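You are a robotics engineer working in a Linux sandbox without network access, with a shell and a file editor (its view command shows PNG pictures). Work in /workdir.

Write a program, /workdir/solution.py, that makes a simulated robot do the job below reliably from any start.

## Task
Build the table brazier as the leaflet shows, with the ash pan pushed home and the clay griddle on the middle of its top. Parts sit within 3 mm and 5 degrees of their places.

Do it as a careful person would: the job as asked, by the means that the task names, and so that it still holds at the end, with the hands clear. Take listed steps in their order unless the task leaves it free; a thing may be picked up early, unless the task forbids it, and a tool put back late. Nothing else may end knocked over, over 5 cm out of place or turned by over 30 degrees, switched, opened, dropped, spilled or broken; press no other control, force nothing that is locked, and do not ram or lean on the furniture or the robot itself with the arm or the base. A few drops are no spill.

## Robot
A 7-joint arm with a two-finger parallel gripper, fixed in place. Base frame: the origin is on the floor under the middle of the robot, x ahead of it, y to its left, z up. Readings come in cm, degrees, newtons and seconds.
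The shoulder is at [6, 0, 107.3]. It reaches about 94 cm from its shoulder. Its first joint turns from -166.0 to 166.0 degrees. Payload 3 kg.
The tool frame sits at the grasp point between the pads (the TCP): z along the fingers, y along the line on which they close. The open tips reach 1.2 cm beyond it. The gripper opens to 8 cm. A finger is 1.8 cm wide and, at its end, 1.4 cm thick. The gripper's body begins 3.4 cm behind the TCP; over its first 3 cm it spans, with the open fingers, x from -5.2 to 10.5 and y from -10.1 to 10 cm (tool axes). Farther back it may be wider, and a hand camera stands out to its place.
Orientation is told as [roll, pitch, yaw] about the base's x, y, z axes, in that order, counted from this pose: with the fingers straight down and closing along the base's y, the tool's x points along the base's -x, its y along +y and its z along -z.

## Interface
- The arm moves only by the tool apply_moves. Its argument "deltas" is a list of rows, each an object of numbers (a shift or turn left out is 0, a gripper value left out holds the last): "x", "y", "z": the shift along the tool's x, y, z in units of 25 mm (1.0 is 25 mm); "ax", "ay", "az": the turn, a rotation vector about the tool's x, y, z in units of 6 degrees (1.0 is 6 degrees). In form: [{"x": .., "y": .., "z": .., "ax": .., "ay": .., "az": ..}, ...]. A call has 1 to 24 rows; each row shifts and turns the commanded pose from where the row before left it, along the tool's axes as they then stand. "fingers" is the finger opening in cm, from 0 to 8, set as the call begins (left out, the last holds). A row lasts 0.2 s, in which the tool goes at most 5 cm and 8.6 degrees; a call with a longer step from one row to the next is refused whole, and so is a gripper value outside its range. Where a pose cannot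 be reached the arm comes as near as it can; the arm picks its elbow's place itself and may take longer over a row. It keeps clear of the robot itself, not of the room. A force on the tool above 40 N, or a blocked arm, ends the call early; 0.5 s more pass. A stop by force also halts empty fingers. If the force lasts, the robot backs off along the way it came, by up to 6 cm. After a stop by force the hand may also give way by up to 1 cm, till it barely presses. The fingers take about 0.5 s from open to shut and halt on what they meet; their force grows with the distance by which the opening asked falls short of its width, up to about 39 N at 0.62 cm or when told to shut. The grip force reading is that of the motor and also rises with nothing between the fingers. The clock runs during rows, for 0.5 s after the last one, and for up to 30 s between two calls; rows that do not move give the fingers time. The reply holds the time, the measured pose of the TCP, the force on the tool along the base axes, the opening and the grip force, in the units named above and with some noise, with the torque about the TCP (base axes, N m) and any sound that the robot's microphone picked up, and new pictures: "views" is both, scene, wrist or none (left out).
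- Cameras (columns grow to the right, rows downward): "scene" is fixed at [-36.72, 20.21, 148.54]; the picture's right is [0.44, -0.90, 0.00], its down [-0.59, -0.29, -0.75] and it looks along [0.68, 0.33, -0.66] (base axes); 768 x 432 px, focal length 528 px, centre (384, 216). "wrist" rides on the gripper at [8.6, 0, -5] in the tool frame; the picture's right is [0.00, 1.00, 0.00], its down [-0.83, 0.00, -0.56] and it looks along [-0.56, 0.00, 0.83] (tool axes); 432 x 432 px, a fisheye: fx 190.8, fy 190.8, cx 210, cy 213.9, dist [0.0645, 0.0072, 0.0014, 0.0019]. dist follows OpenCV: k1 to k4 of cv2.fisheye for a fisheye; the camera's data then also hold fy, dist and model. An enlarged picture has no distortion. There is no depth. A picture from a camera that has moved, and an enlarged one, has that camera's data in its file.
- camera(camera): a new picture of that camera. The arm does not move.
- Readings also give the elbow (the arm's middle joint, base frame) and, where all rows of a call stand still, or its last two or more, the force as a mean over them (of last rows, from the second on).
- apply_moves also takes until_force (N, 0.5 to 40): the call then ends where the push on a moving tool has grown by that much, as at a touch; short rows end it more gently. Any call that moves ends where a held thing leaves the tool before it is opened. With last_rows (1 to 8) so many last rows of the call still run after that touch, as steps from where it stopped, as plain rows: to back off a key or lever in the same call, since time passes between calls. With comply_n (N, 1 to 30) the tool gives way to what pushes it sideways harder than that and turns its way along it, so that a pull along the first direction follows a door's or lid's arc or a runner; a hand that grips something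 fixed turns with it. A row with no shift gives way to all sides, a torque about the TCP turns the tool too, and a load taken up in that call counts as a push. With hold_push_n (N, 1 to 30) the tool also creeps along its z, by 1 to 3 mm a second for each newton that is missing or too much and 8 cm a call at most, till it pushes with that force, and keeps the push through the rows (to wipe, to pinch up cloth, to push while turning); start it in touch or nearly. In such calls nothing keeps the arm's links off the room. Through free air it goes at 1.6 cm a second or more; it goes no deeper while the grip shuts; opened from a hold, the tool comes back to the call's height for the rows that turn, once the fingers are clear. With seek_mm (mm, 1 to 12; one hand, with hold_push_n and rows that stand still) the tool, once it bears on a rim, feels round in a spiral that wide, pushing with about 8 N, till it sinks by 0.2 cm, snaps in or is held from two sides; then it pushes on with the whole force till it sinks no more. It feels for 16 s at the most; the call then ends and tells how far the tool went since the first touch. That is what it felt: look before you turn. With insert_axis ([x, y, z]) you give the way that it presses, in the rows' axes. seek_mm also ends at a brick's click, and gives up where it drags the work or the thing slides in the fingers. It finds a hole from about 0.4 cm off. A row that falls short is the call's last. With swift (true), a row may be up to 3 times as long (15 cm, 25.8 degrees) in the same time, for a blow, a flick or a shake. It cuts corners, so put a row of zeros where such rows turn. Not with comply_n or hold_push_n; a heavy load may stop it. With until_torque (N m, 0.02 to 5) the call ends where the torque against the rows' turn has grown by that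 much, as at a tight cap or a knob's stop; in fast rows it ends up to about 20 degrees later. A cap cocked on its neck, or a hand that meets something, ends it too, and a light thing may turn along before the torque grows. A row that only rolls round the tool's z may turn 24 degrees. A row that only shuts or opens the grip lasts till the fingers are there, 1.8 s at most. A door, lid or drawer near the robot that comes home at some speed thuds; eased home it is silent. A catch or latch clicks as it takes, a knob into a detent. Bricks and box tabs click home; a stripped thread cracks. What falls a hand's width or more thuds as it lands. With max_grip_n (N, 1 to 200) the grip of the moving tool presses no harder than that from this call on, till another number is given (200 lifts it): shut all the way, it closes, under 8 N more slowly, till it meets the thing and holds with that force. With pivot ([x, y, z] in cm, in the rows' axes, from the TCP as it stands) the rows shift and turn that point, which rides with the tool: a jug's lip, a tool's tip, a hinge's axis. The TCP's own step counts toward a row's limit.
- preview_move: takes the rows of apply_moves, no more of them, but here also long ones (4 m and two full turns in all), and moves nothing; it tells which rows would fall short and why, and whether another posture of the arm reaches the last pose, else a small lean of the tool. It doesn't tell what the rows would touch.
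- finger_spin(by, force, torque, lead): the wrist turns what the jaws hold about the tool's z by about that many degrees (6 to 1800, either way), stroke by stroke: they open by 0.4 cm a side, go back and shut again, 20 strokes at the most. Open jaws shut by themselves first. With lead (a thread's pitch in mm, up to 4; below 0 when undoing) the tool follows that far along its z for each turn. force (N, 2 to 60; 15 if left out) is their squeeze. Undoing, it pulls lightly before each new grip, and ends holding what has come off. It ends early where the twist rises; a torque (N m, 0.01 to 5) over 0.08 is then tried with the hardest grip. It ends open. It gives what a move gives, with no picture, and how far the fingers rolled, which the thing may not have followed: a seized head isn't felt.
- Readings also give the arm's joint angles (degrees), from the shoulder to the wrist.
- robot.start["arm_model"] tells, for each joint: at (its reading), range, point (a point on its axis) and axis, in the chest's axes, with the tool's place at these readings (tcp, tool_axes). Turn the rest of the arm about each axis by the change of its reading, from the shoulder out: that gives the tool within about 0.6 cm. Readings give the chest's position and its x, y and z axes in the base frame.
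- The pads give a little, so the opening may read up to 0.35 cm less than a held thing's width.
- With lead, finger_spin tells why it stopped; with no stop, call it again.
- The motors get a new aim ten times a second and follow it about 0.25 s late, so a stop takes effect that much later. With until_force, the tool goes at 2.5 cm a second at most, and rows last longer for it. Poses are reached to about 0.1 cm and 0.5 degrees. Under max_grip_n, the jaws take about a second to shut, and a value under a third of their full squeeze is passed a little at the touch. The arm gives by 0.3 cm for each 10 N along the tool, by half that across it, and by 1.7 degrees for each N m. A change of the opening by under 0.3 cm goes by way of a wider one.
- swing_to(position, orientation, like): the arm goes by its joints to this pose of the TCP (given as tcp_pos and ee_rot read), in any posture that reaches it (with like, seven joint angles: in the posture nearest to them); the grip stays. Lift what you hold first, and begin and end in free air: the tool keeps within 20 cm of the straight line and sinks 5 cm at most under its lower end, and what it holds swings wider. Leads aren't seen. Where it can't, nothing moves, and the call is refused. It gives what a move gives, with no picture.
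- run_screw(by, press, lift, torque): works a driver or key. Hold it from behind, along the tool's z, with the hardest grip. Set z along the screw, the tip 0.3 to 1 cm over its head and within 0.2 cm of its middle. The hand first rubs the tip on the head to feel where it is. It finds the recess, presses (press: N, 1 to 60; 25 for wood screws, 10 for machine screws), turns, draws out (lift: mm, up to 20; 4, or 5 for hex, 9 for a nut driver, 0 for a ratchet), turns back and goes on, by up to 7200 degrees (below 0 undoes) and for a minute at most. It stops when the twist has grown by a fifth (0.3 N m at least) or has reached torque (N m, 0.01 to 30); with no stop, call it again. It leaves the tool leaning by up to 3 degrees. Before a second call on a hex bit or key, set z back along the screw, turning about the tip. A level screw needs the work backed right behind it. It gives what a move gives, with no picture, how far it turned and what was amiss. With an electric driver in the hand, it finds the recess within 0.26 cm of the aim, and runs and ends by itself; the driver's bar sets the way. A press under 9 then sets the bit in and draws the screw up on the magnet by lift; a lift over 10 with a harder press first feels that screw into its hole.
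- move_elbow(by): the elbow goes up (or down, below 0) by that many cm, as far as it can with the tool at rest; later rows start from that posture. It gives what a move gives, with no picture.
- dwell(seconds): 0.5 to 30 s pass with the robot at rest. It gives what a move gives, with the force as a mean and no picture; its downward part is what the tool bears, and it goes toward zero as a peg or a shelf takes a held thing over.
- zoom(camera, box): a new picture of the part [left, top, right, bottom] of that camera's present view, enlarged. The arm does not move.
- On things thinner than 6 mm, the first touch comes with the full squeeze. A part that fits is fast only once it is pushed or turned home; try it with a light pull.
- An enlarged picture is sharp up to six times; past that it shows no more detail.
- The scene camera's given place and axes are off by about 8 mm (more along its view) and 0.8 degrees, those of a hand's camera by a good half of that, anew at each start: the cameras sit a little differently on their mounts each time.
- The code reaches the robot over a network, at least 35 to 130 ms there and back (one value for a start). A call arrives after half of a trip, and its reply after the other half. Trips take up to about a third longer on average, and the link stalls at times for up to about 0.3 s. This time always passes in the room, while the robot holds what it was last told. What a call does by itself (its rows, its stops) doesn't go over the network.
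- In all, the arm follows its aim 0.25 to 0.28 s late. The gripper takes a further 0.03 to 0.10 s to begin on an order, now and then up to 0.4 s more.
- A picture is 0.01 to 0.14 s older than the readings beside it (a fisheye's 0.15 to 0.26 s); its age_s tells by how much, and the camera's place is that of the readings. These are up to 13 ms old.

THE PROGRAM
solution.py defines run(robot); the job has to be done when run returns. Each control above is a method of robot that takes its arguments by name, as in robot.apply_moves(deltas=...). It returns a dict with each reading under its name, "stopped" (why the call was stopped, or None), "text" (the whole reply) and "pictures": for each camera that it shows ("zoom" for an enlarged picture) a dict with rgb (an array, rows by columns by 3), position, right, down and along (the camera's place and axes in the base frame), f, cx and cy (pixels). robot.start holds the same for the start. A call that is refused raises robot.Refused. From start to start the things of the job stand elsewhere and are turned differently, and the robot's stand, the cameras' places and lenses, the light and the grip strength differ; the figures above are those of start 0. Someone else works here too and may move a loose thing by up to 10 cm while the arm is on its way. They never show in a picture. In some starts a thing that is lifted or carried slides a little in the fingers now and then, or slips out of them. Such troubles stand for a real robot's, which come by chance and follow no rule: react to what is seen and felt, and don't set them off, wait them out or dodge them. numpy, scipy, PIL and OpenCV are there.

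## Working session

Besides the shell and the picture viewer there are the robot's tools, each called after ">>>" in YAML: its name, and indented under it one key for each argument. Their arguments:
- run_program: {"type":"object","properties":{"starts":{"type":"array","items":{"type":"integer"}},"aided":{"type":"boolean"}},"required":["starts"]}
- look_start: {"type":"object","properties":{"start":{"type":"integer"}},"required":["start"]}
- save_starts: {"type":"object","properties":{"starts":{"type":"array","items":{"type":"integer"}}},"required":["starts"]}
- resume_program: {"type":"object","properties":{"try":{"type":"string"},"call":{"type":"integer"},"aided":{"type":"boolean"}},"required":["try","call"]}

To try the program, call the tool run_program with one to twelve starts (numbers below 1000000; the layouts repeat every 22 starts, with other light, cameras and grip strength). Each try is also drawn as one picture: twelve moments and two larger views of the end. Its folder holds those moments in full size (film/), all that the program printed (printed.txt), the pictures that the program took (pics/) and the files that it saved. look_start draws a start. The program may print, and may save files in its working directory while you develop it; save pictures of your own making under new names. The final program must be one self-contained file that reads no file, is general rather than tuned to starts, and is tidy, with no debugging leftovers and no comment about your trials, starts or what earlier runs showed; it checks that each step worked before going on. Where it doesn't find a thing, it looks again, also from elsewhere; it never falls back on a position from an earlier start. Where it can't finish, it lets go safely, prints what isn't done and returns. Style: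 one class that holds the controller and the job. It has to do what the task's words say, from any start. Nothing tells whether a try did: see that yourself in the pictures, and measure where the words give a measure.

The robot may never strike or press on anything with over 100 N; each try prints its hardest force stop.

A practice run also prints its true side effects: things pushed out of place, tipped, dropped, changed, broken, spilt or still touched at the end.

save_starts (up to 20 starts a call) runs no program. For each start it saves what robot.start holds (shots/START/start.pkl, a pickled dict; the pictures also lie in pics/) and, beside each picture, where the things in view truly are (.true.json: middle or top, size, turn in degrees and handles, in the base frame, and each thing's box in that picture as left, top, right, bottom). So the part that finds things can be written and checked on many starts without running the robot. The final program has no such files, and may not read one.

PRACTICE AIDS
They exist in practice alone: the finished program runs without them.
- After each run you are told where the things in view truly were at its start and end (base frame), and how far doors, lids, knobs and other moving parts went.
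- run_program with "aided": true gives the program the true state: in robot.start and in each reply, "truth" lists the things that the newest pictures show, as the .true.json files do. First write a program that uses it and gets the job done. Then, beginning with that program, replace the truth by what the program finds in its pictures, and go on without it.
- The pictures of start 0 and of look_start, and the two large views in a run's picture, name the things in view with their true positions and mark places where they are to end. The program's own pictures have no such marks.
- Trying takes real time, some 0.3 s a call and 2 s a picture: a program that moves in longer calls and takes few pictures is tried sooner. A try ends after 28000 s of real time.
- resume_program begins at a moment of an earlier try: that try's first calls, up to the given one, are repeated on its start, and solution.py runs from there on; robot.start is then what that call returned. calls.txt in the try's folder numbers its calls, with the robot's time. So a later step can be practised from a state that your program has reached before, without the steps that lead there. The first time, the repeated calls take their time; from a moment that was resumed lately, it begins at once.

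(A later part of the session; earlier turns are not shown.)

```bash
cd /workdir/src; cat j_plan* k_handle* l_job*
```

```text
    # ------------------------------------------------------------ planning

    def holds(self, item, poses, grips):
        """For each pose of an item and each grip, how well the hand comes to it."""
        chains = [[pose @ last for last in grip.scoop[-1:]] + approach(grip, pose) for pose in poses for grip in grips]
        merits = self.ease(chains, [grip.opening for grip in grips] * len(poses), blocks_of(self.others(item)))
        return merits.reshape(len(poses), len(grips))

    def fittings(self, item, places):
        """The grips on an item, each with one of these places and how well it brings the item there."""
        grips = [Record(**vars(grip), place=place @ twin)
                 for grip in grips_for(item) for place in places for twin in SYMMETRY[item.kind]]
        chains = np.array([[pose @ grip.carried for pose in way_home(item.kind, self.base.pose @ grip.place, grip.short)]
                           for grip in grips])
        _, firsts, alike = np.unique(chains.round(3), axis=0, return_index=True, return_inverse=True)
        merits = self.ease(chains[firsts], [grips[n].release for n in firsts], blocks_of(self.others(item)))
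        for grip, merit in zip(grips, merits[alike.ravel()]):
            grip.merit = merit
        return grips

    def best_grip(self, item, grips, need):
        """The best of these grips among those that reach the item where it is, or None."""
        ranked = [(min(merit, grip.merit) + (merit + grip.merit) / 10 - grip.cost
                   - gap(item.pose, self.base.pose @ grip.place)[1] / 900, grip)
                  for grip, merit in zip(grips, self.holds(item, [item.pose], grips)[0]) if merit > need]
        return max(ranked, key=lambda option: option[0])[1] if ranked else None

    def borne(self, item, pose):
        """Would the table, or the rack if the item lies on that, bear it in this pose?"""
        centre = carry(pose @ inverse(item.pose), middle(item))
        if lowest(blocks_at(pose, item.part.boxes)) > self.level() + 1.5:
            return any(np.all(np.abs(carry(inverse(rack.pose), centre)[:2]) < (5.8, 4.6)) for rack in self.things if rack.kind == "rack")
        return (cv2.pointPolygonTest(self.ground, tuple(centre[:2]), True) > 3
                or item.fallen and abs(carry(inverse(self.base.pose), centre)[0]) < 42
                and 2 < carry(inverse(self.table.pose), centre)[1] < 12)

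    def free(self, item, poses, margin):
        """Those of the poses in which an item is borne and clear of all else."""
        obstacles = blocks_of(self.others(item))
        return [pose for pose in poses
                if self.borne(item, pose) and clearance(blocks_at(pose, item.part.boxes), obstacles) > margin]

    def slide_for(self, item, grips, need):
        """The shortest slide that brings an item within reach of one of the grips: a press and a shift, or None."""
        obstacles = blocks_of(self.others(item))
        leans = item.fallen and item.kind.endswith("wall") and abs(item.pose[2, 1]) < 0.9
        if leans:
            ways, steps = [sign * unit(np.cross(item.pose[:3, 1], Z)) for sign in (1, -1)], np.arange(2, 4.6, 0.5)
            presses = [shove for way in ways for shove in shoves_for(item, way)]
        else:
            ways, steps = [self.base.pose[:3, :3] @ turn(Z, angle)[:3, 0] for angle in range(0, 360, 15)], np.arange(2, 27, 2)
            presses = presses_for(item, outward(self.arm, item.pose), heading(self.base.pose[:3, 0]))
        for press, merit in zip(presses, self.holds(item, [np.eye(4)], presses)[0]):
            press.merit = min(merit, 1) - press.cost if merit > need else -9
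        presses = sorted((press for press in presses if press.merit > -9), key=lambda press: -press.merit)[:80]
        margin, best = min(0.8, clearance(blocks_of([item]), obstacles)) - 0.2, (-9, None)
        grips = list({grip.pose.tobytes(): grip for grip in grips}.values())
        costs = np.array([grip.cost for grip in grips]) - min(grip.cost for grip in grips)
        for length in steps if presses else ():
            poses = [shift(*length * way) @ item.pose for way in ways]
            kept = [clearance(blocks_at(pose, item.part.boxes), obstacles) > margin - 0.2 if leans
                    else bool(self.free(item, [pose], margin)) for pose in poses]
            ways, poses = list(compress(ways, kept)), list(compress(poses, kept))
            if not ways or best[0] > 1.2 - length / 20:
                break
            merits = self.holds(item, poses, grips)
            merits = np.where(merits > need, np.minimum(merits, 1.2) - costs / 2, -9).max(1)
            for n in np.argsort(-merits)[:4]:
                if merits[n] - length / 20 > best[0] + 0.01:
                    fitting = [press for press in presses if press.way is None or press.way is ways[n]]
                    chains = [[shift(*part * length * ways[n]) @ press.pose for part in (1, 0.66, 0.33)] for press in fitting]
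                    usable = np.flatnonzero(self.ease(chains, 0, obstacles) > need)
                    if len(usable):
                        best = merits[n] - length / 20, (fitting[usable[0]], length * ways[n])
        return best[1]

    def resting_places(self, item):
        """Poses in which an item can be put down: a wall flat on the rack, all else on the table."""
        if item.kind.endswith("wall"):
            flat = shift(z=RACK_TOP + SHEET + 0.05) @ turn(X, 90 * np.sign(item.pose[2, 1])) @ shift(z=-WALL_HEIGHT / 2)
            return self.free(item, [rack.pose @ shift(x, y) @ turn(Z, yaw) @ flat for rack in self.things if rack.kind == "rack"
                                    for x in (0, 2.8, -2.8, 5.5, -5.5) for y in (0, 4.4, -4.4) for yaw in range(0, 360, 45)], 0)
        rest = RESTS[item.kind][0][0]
        return self.free(item, [self.base.pose @ shift(x, y) @ turn(Z, yaw) @ rest for x in range(-40, 51, 3)
                                for y in range(-20, 31, 3) for yaw in range(0, 360, 30)], 1.2)

    def stopover_for(self, item, grips, need):
        """A grip and a pose at which to put an item down, so that one of these grips reaches it; or None."""
        firsts = by_the_notch(item) if item.kind.endswith("wall") else grips_for(item)
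        firsts = [grip for grip, merit in zip(firsts, self.holds(item, [item.pose], firsts)[0]) if merit > need]
        poses = self.resting_places(item) if firsts else []
        poses.sort(key=lambda pose: np.linalg.norm(pose[:2, 3] - item.pose[:2, 3]) + gap(pose, item.pose)[1] / 20)
        best = None
        for batch in (poses[n:n + 30] for n in range(0, len(poses), 30)):
            for pose, later in zip(batch, self.holds(item, batch, grips).max(1)):
                if later > (best[0] if best else need):
                    merits = self.holds(item, [pose], firsts)[0]
                    n = np.argmax(np.minimum(merits, 1) - [grip.cost / 2 for grip in firsts] - 9 * (merits < need))
                    if min(later, merits[n]) > (best[0] if best else need):
                        best = min(later, merits[n]), firsts[n], pose
            if best and best[0] > 0.9:
                break
        return best and best[1:]

    # ------------------------------------------------------------ handling

    def come_to(self, item, grip, views):
        """Brings the hand above its place at an item, and looks once more. Gives the rest of the way."""
        self.travel(approach(grip, item.pose)[0], fingers=float(grip.opening))
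        if not self.remeasure(item, views + self.look(points_of(item))):
            raise RuntimeError(f"the {item.kind} is no longer where it was")
        return approach(grip, item.pose)[1:]

    def take(self, item, grip, views):
        """Grips an item and lifts it clear."""
        near, goal = self.come_to(item, grip, views)
        if not (self.glide(near, until_force=6) and self.step(goal[:3, 3] - self.tool()[:3, 3], 0.4, until_force=5)):
            raise RuntimeError(f"the hand met something on the way to the {item.kind}")
        if grip.feel:
            self.glide(goal @ shift(z=grip.feel), 0.1, until_force=3)
        if grip.scoop:
            goal, self.dropped = item.pose @ grip.scoop[-1], item
            self.send(paced([self.tool()] + [item.pose @ pose for pose in grip.scoop], 0.3, 3), until_force=10)
            for opening in np.arange(grip.opening - 1.2, 0.6, -1.2):
                self.rest(fingers=float(opening))
        self.rest(4, fingers=0.0)
        if not max(0.3 * grip.width, grip.width - 0.5) < self.reply["grip_width"] < grip.width + 0.3:
            raise RuntimeError(f"the fingers did not get the {item.kind}")
        off = inverse(goal) @ self.tool()
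        kept = np.r_[off[:3, 3], rotation_vector(off)] * (1, 0, 1, 0, 1, 0)
        height = ENTRIES[item.kind] + 1.2 if self.on_base(item) else 6 if gap(grip.hang, np.eye(4))[1] > 1 else 3
        unsure = item.fallen or grip.width > 0.5
        become(item, thing(item.kind, item.pose))
        self.held, self.dropped, item.grip, item.source = item, None, grip, self.tool()
        item.in_hand = inverse(grip.carried @ nudge(kept))
        if not self.step(height * Z, 0.5, until_force=15):
            raise RuntimeError(f"the {item.kind} did not come free")
        if unsure:
            self.sight(over_base=False)

    def on_base(self, item):
        return np.abs(carry(inverse(self.base.pose), middle(item))[:2]).max() < 7.5

    def servo(self, pose, tolerance=0.045):
        """Brings the held item to a pose, correcting until its lowest points are there."""
        item = self.held
        points = item.part.points[item.part.points[:, 2] < item.part.points[:, 2].min() + 0.05]
        slack = tolerance * np.array([3 if item.kind.endswith("wall") else 1, 1, 3])
        for attempt in range(7):
            error = (carry(inverse(pose) @ item.pose, points) - points).mean(0)
            if gap(pose, item.pose)[1] > 0.35 + 0.05 * attempt:
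                self.glide(pose @ inverse(item.in_hand), 0.4, until_force=6)
            elif np.any(np.abs(error) > slack):
                self.step(-pose[:3, :3] @ np.where(np.abs(error) > 0.2, error, 0.65 * error), 0.4, until_force=6)
            else:
                break

    def enter(self, place):
        """Brings the held item's lower edge in between the posts or over the pins, feeling for the way."""
        item = self.held
        aslant = gap(item.grip.hang, np.eye(4))[1] > 1
        for number, offset in enumerate(trials(item.kind)):
            if number < 2 or number % 3 == 0:
                self.sight()
            mouth = shift(z=ENTRIES[item.kind]) @ self.base.pose @ place
            self.servo(shift(z=0.4) @ mouth @ offset @ item.grip.hang)
            self.step(-(0.8 if aslant else 1.05) * Z, 0.08, until_force=3)
            for force in (4, 6, 8) if aslant and item.pose[2, 3] < mouth[2, 3] - 0.2 else ():
                upright = shift(*item.pose[:3, 3] - mouth[:3, 3] - 0.3 * Z) @ mouth
                if self.send([pose @ inverse(item.in_hand) for pose in between(item.pose, upright, 0.1, 1.5)], until_force=force):
                    break
            if item.pose[2, 3] < mouth[2, 3] - 0.42:
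                return
            self.step((mouth[2, 3] + 0.45 - item.pose[2, 3]) * Z)
        raise RuntimeError(f"the {item.kind} does not go in")

    def sink(self, level):
        """Lowers the held item till it rests. Tells whether it does so at about this height."""
        item, stalls = self.held, 0
        while stalls < 3:
            above = item.pose[2, 3] - level
            if above > 0.7 and not self.step(-(above - 0.45) * Z, 0.4, until_force=6):
                self.rest(4, comply_n=1.5)
            elif not self.step(-(item.pose[2, 3] - level + 0.5) * Z, 0.1, until_force=4) and item.pose[2, 3] < level + 0.35:
                return True
            stalls += item.pose[2, 3] - level > above - 0.4 or item.pose[2, 3] < level
        return False

    def let_go(self):
        item, self.held = self.held, None
        self.rest(3, fingers=float(item.grip.release))
        back = self.tool() @ shift(z=-(2.2 if item.grip.short else 0.8))
        self.send([back] + between(back, shift(z=5) @ back, 1.5, 6), until_force=10)

    def fit_in(self, place):
        """Brings the held item to its place on the base and lets go."""
        item = self.held
        self.travel(way_home(item.kind, self.base.pose @ place)[0] @ item.grip.hang @ inverse(item.in_hand))
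        if item.kind == "ash pan":
            self.sight()
            outside, _, inside = way_home(item.kind, self.base.pose @ place)
            self.servo(outside, 0.06)
            if not self.step(inside[:3, 3] - outside[:3, 3], 0.3, until_force=5):
                raise RuntimeError("the ash pan does not go through the notch")
            place = place @ shift(y=-PAN_SHORT)
        elif item.kind == "griddle":
            self.sight()
            self.servo(shift(z=0.5) @ self.base.pose @ place)
        else:
            self.enter(place)
        level = (self.base.pose @ place)[2, 3]
        if item.grip.short:
            self.step((level + item.grip.short - item.pose[2, 3]) * Z, 0.3, until_force=5)
        elif not self.sink(level) and not item.kind.endswith("wall"):
            raise RuntimeError(f"the {item.kind} does not come to rest where it should")
        self.let_go()
        item.pose, item.placed = self.base.pose @ place, True

    def put_down(self, pose):
        """Sets the held item down on the table or on the rack."""
        item = self.held
        self.travel(shift(z=3) @ pose @ inverse(item.in_hand))
        self.sink(pose[2, 3])
        self.let_go()
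        become(item, thing(item.kind, pose, item.kind.endswith("wall")))

    def put_back(self):
        """Lowers the held item where it was taken, or else where it is, till it touches, and lets go."""
        item = self.held
        try:
            if self.on_base(item):
                self.step(max(self.level() + PIN_TOP + 0.5 - item.pose[2, 3], 0) * Z, 0.5, until_force=15)
            self.travel(shift(z=4) @ item.source)
        except RuntimeError as mishap:
            print(mishap)
        if self.held:
            self.step((self.level() - lowest(blocks_of([item])) - 0.3) * Z, 0.3, until_force=4)
            self.let_go()
            self.dropped = item

    def push_home(self, pan):
        """Pushes the ash pan in with the shut fingers until it stops."""
        home = self.base.pose @ PLACES[pan.kind]
        short = -carry(inverse(home), pan.pose[:3, 3])[1]
        chains = [[shift(z=z) @ home @ shift(y=-y) @ push for y, z in ((short + 1, 3), (short + 1, 0), (0, 0))]
                  for push in pushes()]
        above, start, end = chains[np.argmax(self.ease(chains, 0, blocks_of(self.others(pan))))]
        self.travel(above, fingers=0.0)
        if not self.glide(start, 0.8, until_force=6):
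            raise RuntimeError("the hand met something on the way to the ash pan's knob")
        for _ in range(4):
            short = (end - self.tool())[:3, 3] @ home[:3, 1]
            if short < 0.9 or self.step(home[:3, 1] * (short - 0.8), 0.3, until_force=6):
                self.step(home[:3, 1] * 1.3, 0.08, until_force=4)
                break
        pan.pose = home @ shift(y=min(0, (self.tool() - end)[:3, 3] @ home[:3, 1]))
        self.step(-2 * home[:3, 1] + Z)

    def slide(self, item, press, offset, views):
        """Slides an item with the shut fingers, bearing on it or pushing it from the side."""
        _, goal = self.come_to(item, Record(**{**vars(press), "pose": inverse(item.pose) @ press.pose}), views)
        if not self.glide(shift(z=0.6 * (press.way is None)) @ goal, 0.8, until_force=5):
            raise RuntimeError(f"the hand met something on the way to the {item.kind}")
        if press.way is not None:
            self.step(0.6 * press.way, 0.3, until_force=6)
        elif self.step(-1.1 * Z, 0.1, until_force=4) or self.tool()[2, 3] > goal[2, 3] + 0.4:
            raise RuntimeError(f"the fingers did not come to bear on the {item.kind}")
        else:
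            self.step(-0.55 * Z, 0.1)
        start = self.tool()
        self.step(offset, 0.4, until_force=15 if press.way is None else 6)
        item.pose = shift(*(self.tool()[:2, 3] - start[:2, 3])) @ item.pose
        if press.way is not None:
            self.step(-0.7 * press.way)
        self.step(4 * Z, 1.0, until_force=10)

    # ------------------------------------------------------------ the job

    def offset(self, item, place):
        """How far an item is from a place; sixteen degrees count for a centimetre."""
        goals = [thing(item.kind, self.base.pose @ place @ twin) for twin in SYMMETRY[item.kind]]
        return min(max(np.linalg.norm(middle(item) - middle(goal)), gap(goal.pose, item.pose)[1] / 16) for goal in goals)

    def at_home(self, item, place):
        return self.offset(item, place) < TOLERANCES.get(item.kind, 0.3)

    def advance(self, item, place, views):
        """Takes an item to its place, or else to where it can be taken from."""
        if item.kind == "ash pan" and item.placed:
            return self.push_home(item)
        goals = [place]
        if item.kind == "handle wall" and lies(item) and place is WALL_PLACES["right"]:
            goals.append(WALL_PLACES["left"])
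        options = [self.fittings(item, [goal]) for goal in goals]
        for need in (0.7, 0.3, 0.1):
            usable = [[grip for grip in grips if grip.merit > need] for grips in options]
            for grips in filter(None, usable):
                grip = self.best_grip(item, grips, need)
                if grip:
                    self.take(item, grip, views)
                    return self.fit_in(grip.place)
            grips = sum(usable, [])
            slides = item.kind == "grate" and not self.on_base(item) or lies(item) or item.fallen and item.kind.endswith("wall")
            slide = grips and slides and self.slide_for(item, grips, need)
            if slide:
                return self.slide(item, *slide, views)
            stopover = grips and item.kind not in ("pierced wall", "handle wall") and self.stopover_for(item, grips, need)
            if stopover:
                self.take(item, stopover[0], views)
                return self.put_down(stopover[1])
        raise RuntimeError(f"the hand cannot get at the {item.kind}")

    def choose(self, kind):
        """The item of this kind to work on next: one that is begun, else the one that is easiest to take."""
        def waiting():
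            return [item for item in self.things if item.kind == kind]

        def trouble(item):
            grips = grips_for(item)
            return 2 * lies(item) - 4 * item.placed - min(self.holds(item, [item.pose], grips).max(), 1)

        if not waiting():
            self.survey([])
        return min(waiting(), key=trouble, default=None)

    def recover(self):
        """Frees the hand after a mishap."""
        if self.held:
            self.put_back()
        else:
            self.step(4 * Z, 0.8, until_force=10, fingers=min(8.0, self.reply["grip_width"] + 1.5))

    def install(self, kind, place):
        """Works until a part of this kind is seen to sit in its place. Tells whether it does."""
        upset = False
        for _ in range(14):
            try:
                if upset:
                    upset = False
                    self.recover()
                if self.dropped:
                    self.find_again()
                item = self.choose(kind)
                if item is None:
                    print(f"the {kind} is nowhere to be seen")
                    break
                views = self.locate(item, place)
                if self.at_home(item, place):
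                    self.base.part, self.things = joined(self.base.part, item.part, place), self.others(item)
                    self.done.append(kind)
                    return True
                self.advance(item, place, views)
            except (RuntimeError, self.robot.Refused) as mishap:
                print(mishap)
                upset = True
        return False

    def build(self):
        self.survey(self.calibrate())
        self.ground = footprint(self.things)
        while len(self.done) < len(STEPS) and self.install(*STEPS[len(self.done)]):
            pass
        if self.held:
            self.put_back()
        if len(self.done) < len(STEPS):
            print("Not done:", ", ".join(kind for kind, _ in STEPS[len(self.done):]))


def run(robot):
    Builder(robot).build()
```

```bash
cd /workdir/work; cat make.py ed.py debug.py sm.sh lg.sh show.sh off.py e11.py
```

```text
import sys,glob,pickle,base64
src=''.join(open(f).read() for f in sorted(glob.glob('/workdir/src/*.py')))
a=sys.argv[1:]
if 'final' not in a:
    src+=open('/workdir/work/debug.py').read()
    for x in a:
        if x.endswith('.py'): src+=open(x).read()
        if ':' in x:
            run,call=x.split(':')
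            st=pickle.load(open(f'/workdir/runs/{run}/state{call}.pkl','rb'))
            from dev import load
            st['arm']=vars(load('a','e')['arm_from'](pickle.load(open('/workdir/shots/0/start.pkl','rb'))))
            src=src.replace('self.arm = arm_from(robot.start)','self.arm = None')
            src+=f'RESUME=({call},{base64.b64encode(pickle.dumps(st))!r})\n'
open('/workdir/solution.py','w').write(src)
compile(src,'s','exec');print(len(src.split('\n')),'lines')
import glob
def path(f): return f if '/' in f else glob.glob('/workdir/src/'+f+'*')[0]
def sub(f,a,b,n=1):
    f=path(f); s=open(f).read(); assert s.count(a)>=1,(f,a); assert n!=1 or s.count(a)==1,('many',f,a); open(f,'w').write(s.replace(a,b))
def cut(f,a,b,new):
    f=path(f); s=open(f).read(); i=s.index(a); j=s.index(b,i+1) if b else len(s); open(f,'w').write(s[:i]+new+s[j:])


# ================================================================ development only
import pickle, time, traceback, os, warnings; warnings.simplefilter("ignore", UserWarning)
_LOG = open('log.txt', 'w'); _N = [0]; _CALLS = [0]; _B = [None]
def _log(*a): print(*a, file=_LOG, flush=True)
def _rel(P, ref=None):
    if ref is None: ref = _B[0].base.pose if _B[0].base else np.eye(4)
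    D = inverse(ref) @ P
    return '(%.2f %.2f %.2f | %.1f %.1f %.1f)' % (*D[:3, 3], *Rotation.from_matrix(D[:3, :3]).as_euler('xyz', degrees=True))
def _overlay(v, things):
    im = np.clip(v.rgb[..., ::-1], 0, 255).astype(np.uint8).copy()
    im = cv2.resize(im, None, fx=1.5, fy=1.5, interpolation=cv2.INTER_CUBIC)
    for o in things:
        m = match(v, v.camera, o.part, o.pose, screens_of(things, o), 0.1)
        if m is None: continue
        hit = (m.clear > 0.12) & (np.abs(m.offsets) < np.maximum(1.1, 0.06 * m.scale))
        for p, h in zip(m.pixels, hit): cv2.circle(im, tuple(np.round(((p + .5) * 1.5 - .5) * 8).astype(int)), 8, (0, 255, 0) if h else (255, 0, 255), -1, cv2.LINE_AA, 3)
    return im
def _save(label, views, things):
    ims = [_overlay(v, things) for v in views[-6:]]
    if not ims: return
    h = max(i.shape[0] for i in ims)
    _N[0] += 1; name = 'd%03d_%s' % (_N[0], label.replace(' ', '_'))
    cv2.imwrite(name + '.jpg', np.hstack([np.pad(i, ((0, h - i.shape[0]), (0, 0), (0, 0))) for i in ims]))
    pickle.dump(([dict(vars(v), rgb=np.round(v.rgb).astype(np.uint8)) for v in views], _state(_B[0])), open(name + '.pkl', 'wb'))
    return name
def _state(b):
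    return dict(lenses=b.lenses, bias=b.bias, things=[{k: (vars(v) if isinstance(v, Record) else v) for k, v in vars(t).items() if k != 'part'} for t in b.things],
                held=[t is b.held for t in b.things], dropped=[t is b.dropped for t in b.things], rest={k: v for k, v in vars(b).items() if k not in ('robot', 'reply', 'arm', 'bias', 'lenses', 'things', 'base', 'held', 'dropped', 'scene', 'calibrate', 'survey', 'table') and not callable(v)}, table=b.table.pose)
class _Robot:
    def __init__(s, r): s.r = r; s.start = r.start; s.Refused = r.Refused
    def __getattr__(s, n):
        def f(**k):
            r = getattr(s.r, n)(**k); _CALLS[0] += 1
            if n not in ('zoom', 'camera', 'preview_move'):
                T = shift(*r['tcp_pos']); T[:3, :3] = Rotation.from_euler('xyz', r['ee_rot'], degrees=True).as_matrix()
                _log('   #%d t%.1f %s%s %s' % (_CALLS[0], r['t'], n[:5], len(k.get('deltas', '')), {a: (round(v, 2) if isinstance(v, float) else v) for a, v in k.items() if a != 'deltas'}), _rel(T), 'F', r.get('mean force', r['ft_force']), 'T', r['wrist_torque'], 'w', r['grip_width'], r['grasp_force'],
                     'q', np.round(r['joint angles']).astype(int).tolist() if len(k.get('deltas', '')) > 6 else '', r['stopped'] or '',
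                     ' '.join(l for l in r['text'].split('\n') if any(w in l for w in ('reach', 'sound', 'heard', 'thud', 'click', 'short'))))
            if r.get('truth'): _B[0]._truth = r['truth']
            return r
        return f
def _truth_of(kind):
    return [(t['centre'], t['yaw'], t['tilt']) for t in getattr(_B[0], '_truth', []) if kind in t['name']]
def _err(it):
    T = _truth_of(it.kind)
    if not T: return ''
    c, yaw, tilt = min(T, key=lambda t: np.linalg.norm(middle(it) - t[0]))
    return 'err %s tilt %.0f/%d' % ((middle(it) - c).round(1), slant(it.pose[:3, 2]), tilt)
def _wrap(name, before=None, after=None):
    f = getattr(Builder, name, None)
    if f is None: return
    def g(self, *a, **k):
        ctx = before(self, *a, **k) if before else None
        try: r = f(self, *a, **k)
        except RuntimeError as e:
            if not getattr(e, 'told', 0): _log('RAISE in', name, e); e.told = 1
            raise
        if after: after(self, ctx, r, *a, **k)
        return r
    setattr(Builder, name, g)
_VIEWS = [[]]
_wrap('look', after=lambda s, c, r, *a, **k: _VIEWS.__setitem__(0, r))
_wrap('calibrate', after=lambda s, c, r: _log('CAL', _rel(s.base.pose, np.eye(4)), 'lens', _rel(s.lenses['wrist'], np.eye(4)), 'table', _rel(s.table.pose)))
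_wrap('spot', after=lambda s, c, r, views, *a: _log('SPOT', _save('spot', [v for v in views if v.dist is not None], s.things), 'missing', s.missing(), *['\n     %s %.2f %s' % (t.kind, getattr(t, 'score', 0), _rel(t.pose)) for t in s.things]))
_wrap('remeasure', before=lambda s, it, v, *a, **k: it.pose, after=lambda s, c, r, it, v, *a, **k: _log('REMEASURE', it.kind, r, _rel(it.pose), 'change', _rel(it.pose, c), _err(it), _save('re_' + it.kind, v, s.things)))
def _sight(s, c, r, *a, **k):
    it = s.held
    _log('SIGHT', it.kind, 'base', _rel(s.base.pose, c[1]), 'item', _rel(it.pose), 'from grip', _rel(it.in_hand @ it.grip.carried, np.eye(4)), ['%.2f/%d' % support([v], it.part, it.pose, screens_of(s.things, it), True) for v in r], _err(it), _save('sight_' + it.kind, r, s.things))
_wrap('sight', before=lambda s, *a, **k: (s.held.in_hand, s.base.pose), after=_sight)
_wrap('follow_base', before=lambda s, *a: s.base.pose, after=lambda s, c, r, v: _log('   BASE', _rel(s.base.pose, c), '%.2f/%d' % support(v, s.base.part, s.base.pose, screens_of(s.things, s.base))))
_wrap('slide', before=lambda s, it, press, off, *a: _log('SLIDE', it.kind, _rel(press.pose @ DOWN), (off @ s.base.pose[:3, :3]).round(1), 'shove' * (press.way is not None)))
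_ALL = [[]]
_wrap('look_round', after=lambda s, c, r, *a, **k: _ALL[0].extend(r))
def _again(s):
    _log('AGAIN call', _CALLS[0]); pickle.dump(_state(s), open('state%d.pkl' % _CALLS[0], 'wb')); _ALL[0] = []; return s.dropped
_wrap('find_again', before=_again, after=lambda s, c, r: _log('FOUND', *['%s %.2f %s fallen %s placed %s %s' % (t.kind, t.score, _rel(t.pose), t.fallen, t.placed, _err(t)) for t in s.things[-1:] if t.kind == c.kind], _save('again', _ALL[0], s.things)))
_wrap('glide', after=lambda s, c, r, *a, **k: _log('      @', _rel(s.held.pose)) if s.held else None)
_wrap('route', after=lambda s, c, r, *a: _log('   route %.1f %d' % (r[0], len(r[1]))) if r[0] < -0.2 else None)
_wrap('take', before=lambda s, it, grip, *a: _log('TAKE', it.kind, _rel(grip.carried @ DOWN, np.eye(4)), 'open', grip.opening, 'scoop %.0f short %.1f' % (gap(grip.pose, grip.carried)[1], grip.short)))
def _install(s, it, *a, **k):
    _log('INSTALL', getattr(it, 'kind', it), 'call', _CALLS[0], 'cpu %.0f' % time.process_time()); pickle.dump(_state(s), open('state%d.pkl' % _CALLS[0], 'wb'))
_wrap('install', before=_install)
def _round(s, *a, **k):
    _log('ROUND call', _CALLS[0]); pickle.dump(_state(s), open('state%d.pkl' % _CALLS[0], 'wb'))
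_wrap('choose', before=_round)
for _n in ('push_home', 'put_down', 'travel', 'enter', 'sink', 'let_go', 'locate', 'advance'): _wrap(_n)
def run(robot):
    b = _B[0] = Builder(_Robot(robot)); t0 = time.time()
    try:
        if RESUME:
            import base64
            st = pickle.loads(base64.b64decode(RESUME[1])); _CALLS[0] = RESUME[0] + 1
            b.lenses, b.bias = st['lenses'], st['bias']; vars(b).update(st['rest']); b.arm = Record(**st['arm'])
            b.things = [Record(part=(FALLEN if t.get('fallen') else SHAPES)[t['kind']], **{k: (Record(**v) if isinstance(v, dict) else v) for k, v in t.items()}) for t in st['things']]
            for t in b.things: t.fallen = getattr(t, 'fallen', False)
            b.dropped = next((t for t, d in zip(b.things, st.get('dropped', [hasattr(t, 'origin') for t in b.things])) if d), None)
            b.base = b.things[0]; b.table.pose = st.get('table', b.base.pose @ shift(y=-18.9))
            for t in b.things: t.pose[:3, :3] = Rotation.from_matrix(t.pose[:3, :3]).as_matrix()
            if 'done' not in st['rest']:
                n = sum(t.placed for t in b.things); b.things = [t for t in b.things if not t.placed]; b.done = [k for k, _ in STEPS[:n]]
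            for k, p in STEPS[:len(b.done)]: b.base.part = joined(b.base.part, SHAPES[k], p)
            b.calibrate = lambda *a: []
            b.robot.start = dict(b.robot.start, pictures=robot.camera(camera='scene')['pictures'])
        EXPERIMENT(b)
    except Exception:
        traceback.print_exc(file=_LOG); print(traceback.format_exc()[-100:])
    print('calls', _CALLS[0], 't', b.reply['t'], 'real %.0f cpu %.0f' % (time.time() - t0, time.process_time()))
def EXPERIMENT(b): b.build()
RESUME = None
#!/bin/bash
# summary of runs
for p in "$@"; do for d in /workdir/runs/$p*; do echo "== $(basename $d) $(tail -1 $d/printed.txt)"; python3 - $d <<'P'
import sys,re
out=[];n=0
for l in open(sys.argv[1]+'/log.txt'):
    m=re.match(r' +#(\d+)',l)
    if m: n=int(m[1])
    if l.startswith('INSTALL'): out.append('| '+l[8:].split(' call')[0].split()[0][:5]+'@%s'%l.split('call ')[1].split()[0])
    elif l.startswith('TAKE'): out.append('T')
    elif l.startswith('SLIDE'): out.append('slide')
    elif l.startswith('SIGHT'): out.append('s')
    elif l.startswith('SPOT') and '[]' not in l: out.append('spot'+l[l.index('['):].strip())
    elif l.startswith('REMEASURE') and 'False' in l: out.append('lost')
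    elif l.startswith('RAISE'): out.append('<%d %s>'%(n,l[9:].strip()))
    elif l.startswith('   route'): out.append('route'+l.split()[1])
    elif re.match(r'\w*Error|\w*Refused',l): out.append(l.strip()[:200])
    if m and re.search('thud|above 40|blocked',l): out.append('!%d'%n)
print(' '.join(out)[:900])
P
done; done
#!/bin/bash
# usage: lg.sh runprefix [from-regex] [lines] [width]; calls are joined with the held pose
cd /workdir/runs/$1*; python3 - "$2" "${3:-80}" "${4:-200}" <<'P'
import sys,re
L=[]
for l in open('log.txt').read().split('\n'):
    if re.match(r'  File|    [a-z~^]| {6,}[~^]',l) or "'views'" in l: continue
    l=re.sub(r'; the commanded pose.*?one| T \[.*?\]| q +(?=$| )| q \[.*?\]|: the force on the tool changed by as.*|apply|\{\}|\'','',l).replace('until_force','uf').replace('the force on the tool changed by as much as asked','F').replace('stopped in row','STOP')
    if l.startswith('      @') and L: L[-1]=re.sub(r'\(.*?\)','@'+l[8:],L[-1],count=1)
    else: L.append(re.sub(' +',' ',l))
k=next((i for i,l in enumerate(L) if re.search(sys.argv[1],l)),0)
print('\n'.join(l[:int(sys.argv[3])] for l in L[k:k+int(sys.argv[2])]))
P
#!/bin/bash
# usage: show.sh run glob cols scale
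cd /workdir/runs/$1*; python3 /workdir/work/mont.py /workdir/work/m1.png ${3:-2} ${4:-0.5} $2
import sys,glob,pickle,time,re,numpy as np
from dev import load
M=load(); globals().update({k:v for k,v in M.items() if not k.startswith('__')})
START=pickle.load(open('/workdir/shots/0/start.pkl','rb'))
def rel(D): return '(%.2f %.2f %.2f | %.1f %.1f %.1f)' % (*D[:3, 3], *Rotation.from_matrix(D[:3, :3]).as_euler('xyz', degrees=True))
def builder(f):
    d=pickle.load(open(glob.glob(f)[0],'rb')); views,st=d if isinstance(d,tuple) else ([],d)
    views=[Record(**dict(v,rgb=v['rgb'].astype(np.float32))) for v in views]
    b=Builder(Record(start=START)); vars(b).update(st['rest']); b.lenses=st['lenses']; b.bias=np.eye(4)
    b.things=[Record(part=(FALLEN if t.get('fallen') else SHAPES)[t['kind']], **{k:(Record(**v) if isinstance(v,dict) else v) for k,v in t.items()}) for t in st['things']]
    for t in b.things: t.fallen=getattr(t,'fallen',False)
    b.base=b.things[0]; b.table.pose=st.get('table',b.base.pose@shift(y=-18.9)); b.held=next((t for t,h in zip(b.things,st['held']) if h),None)
    for k,p in STEPS[:len(b.done)]: b.base.part=joined(b.base.part,SHAPES[k],p)
    if views: put(b,views[0].hand[0],5.15)
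    return b,views
def put(b,T,w=8):
    b.reply={'tcp_pos':T[:3,3],'ee_rot':Rotation.from_matrix((T@DOWN)[:3,:3]).as_euler('xyz',degrees=True),'grip_width':w,'joint angles':np.degrees(postures(b.arm,T)[0][0])}
from off import *
import os
for d in sys.argv[1:]:
    b,views=builder(d+'/d*_drop.pkl'); kind=pickle.load(open(d+'/drop.pkl','rb'))['kind']; it=thing(kind,pickle.load(open(d+'/found.pkl','rb')),True); b.things.append(it)
    B=inverse(b.base.pose); log=[]
    class Stop(Exception): pass
    def take(item,grip,views):
        log.append('TAKE %s open %.1f scoop %.0f short %.1f merit %.1f'%(rel(grip.carried@DOWN),grip.opening,gap(grip.pose,grip.carried)[1],grip.short,b.holds(item,[item.pose],[grip])[0,0]))
        if not grip.feel: raise Stop
    def slide(item,press,off,views): log.append('SLIDE %s %s'%((B[:3,:3]@off).round(1),'shove'*(press.way is not None))); item.pose=shift(*off)@item.pose
    def put_down(pose): log.append('PUT '+rel(B@pose)); it.pose=pose
    b.take,b.slide,b.put_down=take,slide,put_down; t=time.time()
    try:
        for _ in range(3): b.advance(it,STEPS[len(b.done)][1],[])
    except Stop: pass
    except RuntimeError as e: log.append(str(e))
    print(d[-11:],kind[:5],'%.0f'%slant(it.pose[:3,2]),'%.0fs'%(time.time()-t),*log,flush=True)
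```

```bash
cd /workdir/work; python3 make.py; cp -r ../src src_bak5
```

```text
1971 lines
```

>>> run_program:
  starts: [112,113,114,115]

```text
start 112: the program ran to its end; ended at 566 s after 283 calls; force stops 0; side effects: none; picture: runs/035_start112/film.png
truly, at the start (base frame, cm): pierced wall middle [47.3, 40.8, 79.3], turned -4.0 degrees; handle wall middle [44.5, 59.5, 75.5], turned -52.0 degrees; handle wall middle [47.9, 48.6, 79.3], turned -4.0 degrees; draught wall middle [47.0, 37.5, 79.3], turned -4.0 degrees; ash pan middle [63.4, 40.8, 75.7], turned 173.0 degrees; fire grate middle [62.5, 63.8, 75.5], turned 102.0 degrees; pot frame middle [6.0, 62.5, 75.0], turned 0.0 degrees; clay griddle middle [4.9, 42.5, 75.5], turned 106.0 degrees; ring bracket middle [-16.1, 52.6, 75.7], turned 4.0 degrees; hinge fork middle [-15.7, 42.5, 76.8], turned 0.0 degrees; column sleeve middle [-25.0, 43.5, 77.7], turned 0.0 degrees; brazier base middle [28.5, 49.1, 79.9], turned 0.0 degrees; brazier leaflet middle [31.5, 80.4, 87.3], turned 0.0 degrees
truly, at the end (base frame, cm): handle wall middle [35.2, 50.5, 80.3], turned -90.0 degrees; draught wall middle [28.5, 44.0, 80.3], turned 0.0 degrees; ash pan middle [28.5, 48.4, 77.5], turned 0.0 degrees; pot frame middle [28.4, 50.5, 85.9], turned 0.0 degrees; clay griddle middle [28.5, 50.5, 88.5], turned -179.0 degrees; brazier base middle [28.5, 49.1, 79.9], turned 0.0 degrees; brazier leaflet middle [31.5, 80.4, 87.3], turned 0.0 degrees; wall rack middle [47.4, 43.5, 75.1], turned -4.0 degrees
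calls 283 t 566.2 real 629 cpu 100

start 113: the program ran to its end; ended at 691 s after 341 calls; force stops 0; side effects: none; picture: runs/035_start113/film.png
truly, at the start (base frame, cm): pierced wall middle [42.1, 42.0, 79.3], turned -4.0 degrees; handle wall middle [42.4, 45.3, 79.3], turned -4.0 degrees; handle wall middle [39.5, 57.3, 75.6], turned -15.0 degrees; draught wall middle [41.9, 38.7, 79.3], turned -4.0 degrees; ash pan middle [59.0, 42.3, 75.7], turned -17.0 degrees; fire grate middle [56.9, 64.8, 75.5], turned -16.0 degrees; pot frame middle [1.0, 62.5, 75.0], turned 0.0 degrees; clay griddle middle [3.0, 44.0, 75.5], turned 20.0 degrees; wall rack middle [42.3, 44.8, 75.1], turned -4.0 degrees; brazier base middle [23.5, 49.1, 79.9], turned 0.0 degrees
truly, at the end (base frame, cm): handle wall middle [30.3, 50.4, 80.3], turned -90.0 degrees; handle wall middle [16.7, 50.6, 80.3], turned 90.0 degrees; draught wall middle [23.5, 44.0, 80.3], turned 0.0 degrees; ash pan middle [23.4, 48.4, 77.5], turned 0.0 degrees; fire grate middle [23.5, 50.5, 81.1], turned 0.0 degrees; pot frame middle [23.5, 50.5, 85.9], turned 0.0 degrees; clay griddle middle [23.5, 50.6, 88.5], turned -1.0 degrees; brazier base middle [23.5, 49.1, 79.9], turned 0.0 degrees; wall rack middle [42.4, 44.9, 75.1], turned -4.0 degrees; brazier leaflet middle [26.5, 80.4, 87.3], turned 0.0 degrees
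the pot frame slipped out of the fingers
the griddle slipped out of the fingers
calls 341 t 690.9 real 746 cpu 134

start 114: the program ran to its end; ended at 618 s after 216 calls; force stops 0; side effects: none; picture: runs/035_start114/film.png
truly, at the start (base frame, cm): pierced wall middle [43.0, 37.2, 79.3], turned 0.0 degrees; handle wall middle [31.1, 58.2, 75.5], turned -168.0 degrees; handle wall middle [42.8, 29.0, 75.8], turned 38.0 degrees; draught wall middle [43.0, 33.9, 79.3], turned 0.0 degrees; ash pan middle [58.5, 41.1, 75.7], turned 0.0 degrees; fire grate middle [56.0, 58.0, 75.5], turned 0.0 degrees; pot frame middle [1.0, 57.5, 75.0], turned 0.0 degrees; clay griddle middle [3.0, 39.0, 75.5], turned 20.0 degrees; brazier base middle [23.5, 44.1, 79.9], turned 0.0 degrees; brazier leaflet middle [26.5, 75.4, 87.3], turned 0.0 degrees; wall rack middle [43.0, 40.0, 75.1], turned 0.0 degrees
truly, at the end (base frame, cm): pierced wall middle [20.4, 47.0, 76.3], turned 45.0 degrees; handle wall middle [30.6, 59.6, 75.5], turned 179.0 degrees; handle wall middle [42.8, 29.0, 75.8], turned 38.0 degrees; draught wall middle [43.0, 33.9, 79.3], turned 0.0 degrees; ash pan middle [58.5, 41.1, 75.7], turned 0.0 degrees; fire grate middle [56.0, 58.0, 75.5], turned 0.0 degrees; pot frame middle [1.0, 57.5, 75.0], turned 0.0 degrees; clay griddle middle [3.0, 39.0, 75.5], turned 20.0 degrees; wall rack middle [43.0, 40.0, 75.1], turned 0.0 degrees; brazier base middle [21.6, 45.8, 79.9], turned 5.0 degrees; brazier leaflet middle [26.5, 75.4, 87.3], turned 0.0 degrees
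the pierced wall is not where it was
the pierced wall is not where it was
the hand cannot get at the pierced wall
the hand cannot get at the pierced wall
the hand cannot get at the pierced wall
the hand cannot get at the pierced wall
the pierced wall is not where it was
the hand cannot get at the pierced wall
the pierced wall is not where it was
the hand cannot get at the pierced wall
the hand cannot get at the pierced wall
the hand cannot get at the pierced wall
the pierced wall is not where it was
Not done: pierced wall, handle wall, handle wall, draught wall, ash pan, grate, pot frame, griddle
calls 216 t 617.3 real 708 cpu 280

start 115: the program ran to its end; ended at 588 s after 304 calls; force stops 0; side effects: none; picture: runs/035_start115/film.png
truly, at the start (base frame, cm): pierced wall middle [58.8, 4.4, 79.3], turned -44.0 degrees; handle wall middle [61.1, 6.7, 79.3], turned -44.0 degrees; handle wall middle [72.8, 18.9, 75.5], turned -99.0 degrees; draught wall middle [56.5, 2.0, 79.3], turned -44.0 degrees; ash pan middle [74.0, -3.1, 75.7], turned -36.0 degrees; fire grate middle [87.8, 8.8, 75.5], turned 143.0 degrees; pot frame middle [44.9, 50.6, 75.0], turned -45.0 degrees; clay griddle middle [33.2, 36.1, 75.5], turned -25.0 degrees; wall rack middle [60.8, 6.4, 75.1], turned -44.0 degrees
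truly, at the end (base frame, cm): pierced wall middle [57.0, 30.8, 80.3], turned -45.0 degrees; handle wall middle [47.5, 31.0, 80.3], turned 45.0 degrees; draught wall middle [47.7, 21.5, 80.3], turned -45.0 degrees; ash pan middle [50.8, 24.8, 77.5], turned -45.0 degrees; fire grate middle [52.3, 26.3, 81.1], turned 135.0 degrees; pot frame middle [52.3, 26.3, 85.9], turned -45.0 degrees; clay griddle middle [52.4, 26.2, 88.5], turned -47.0 degrees; brazier base middle [51.4, 25.2, 79.9], turned -45.0 degrees; brazier leaflet middle [75.6, 45.2, 87.3], turned -45.0 degrees; wall rack middle [60.8, 6.5, 75.1], turned -44.0 degrees
calls 304 t 587.5 real 676 cpu 103
```

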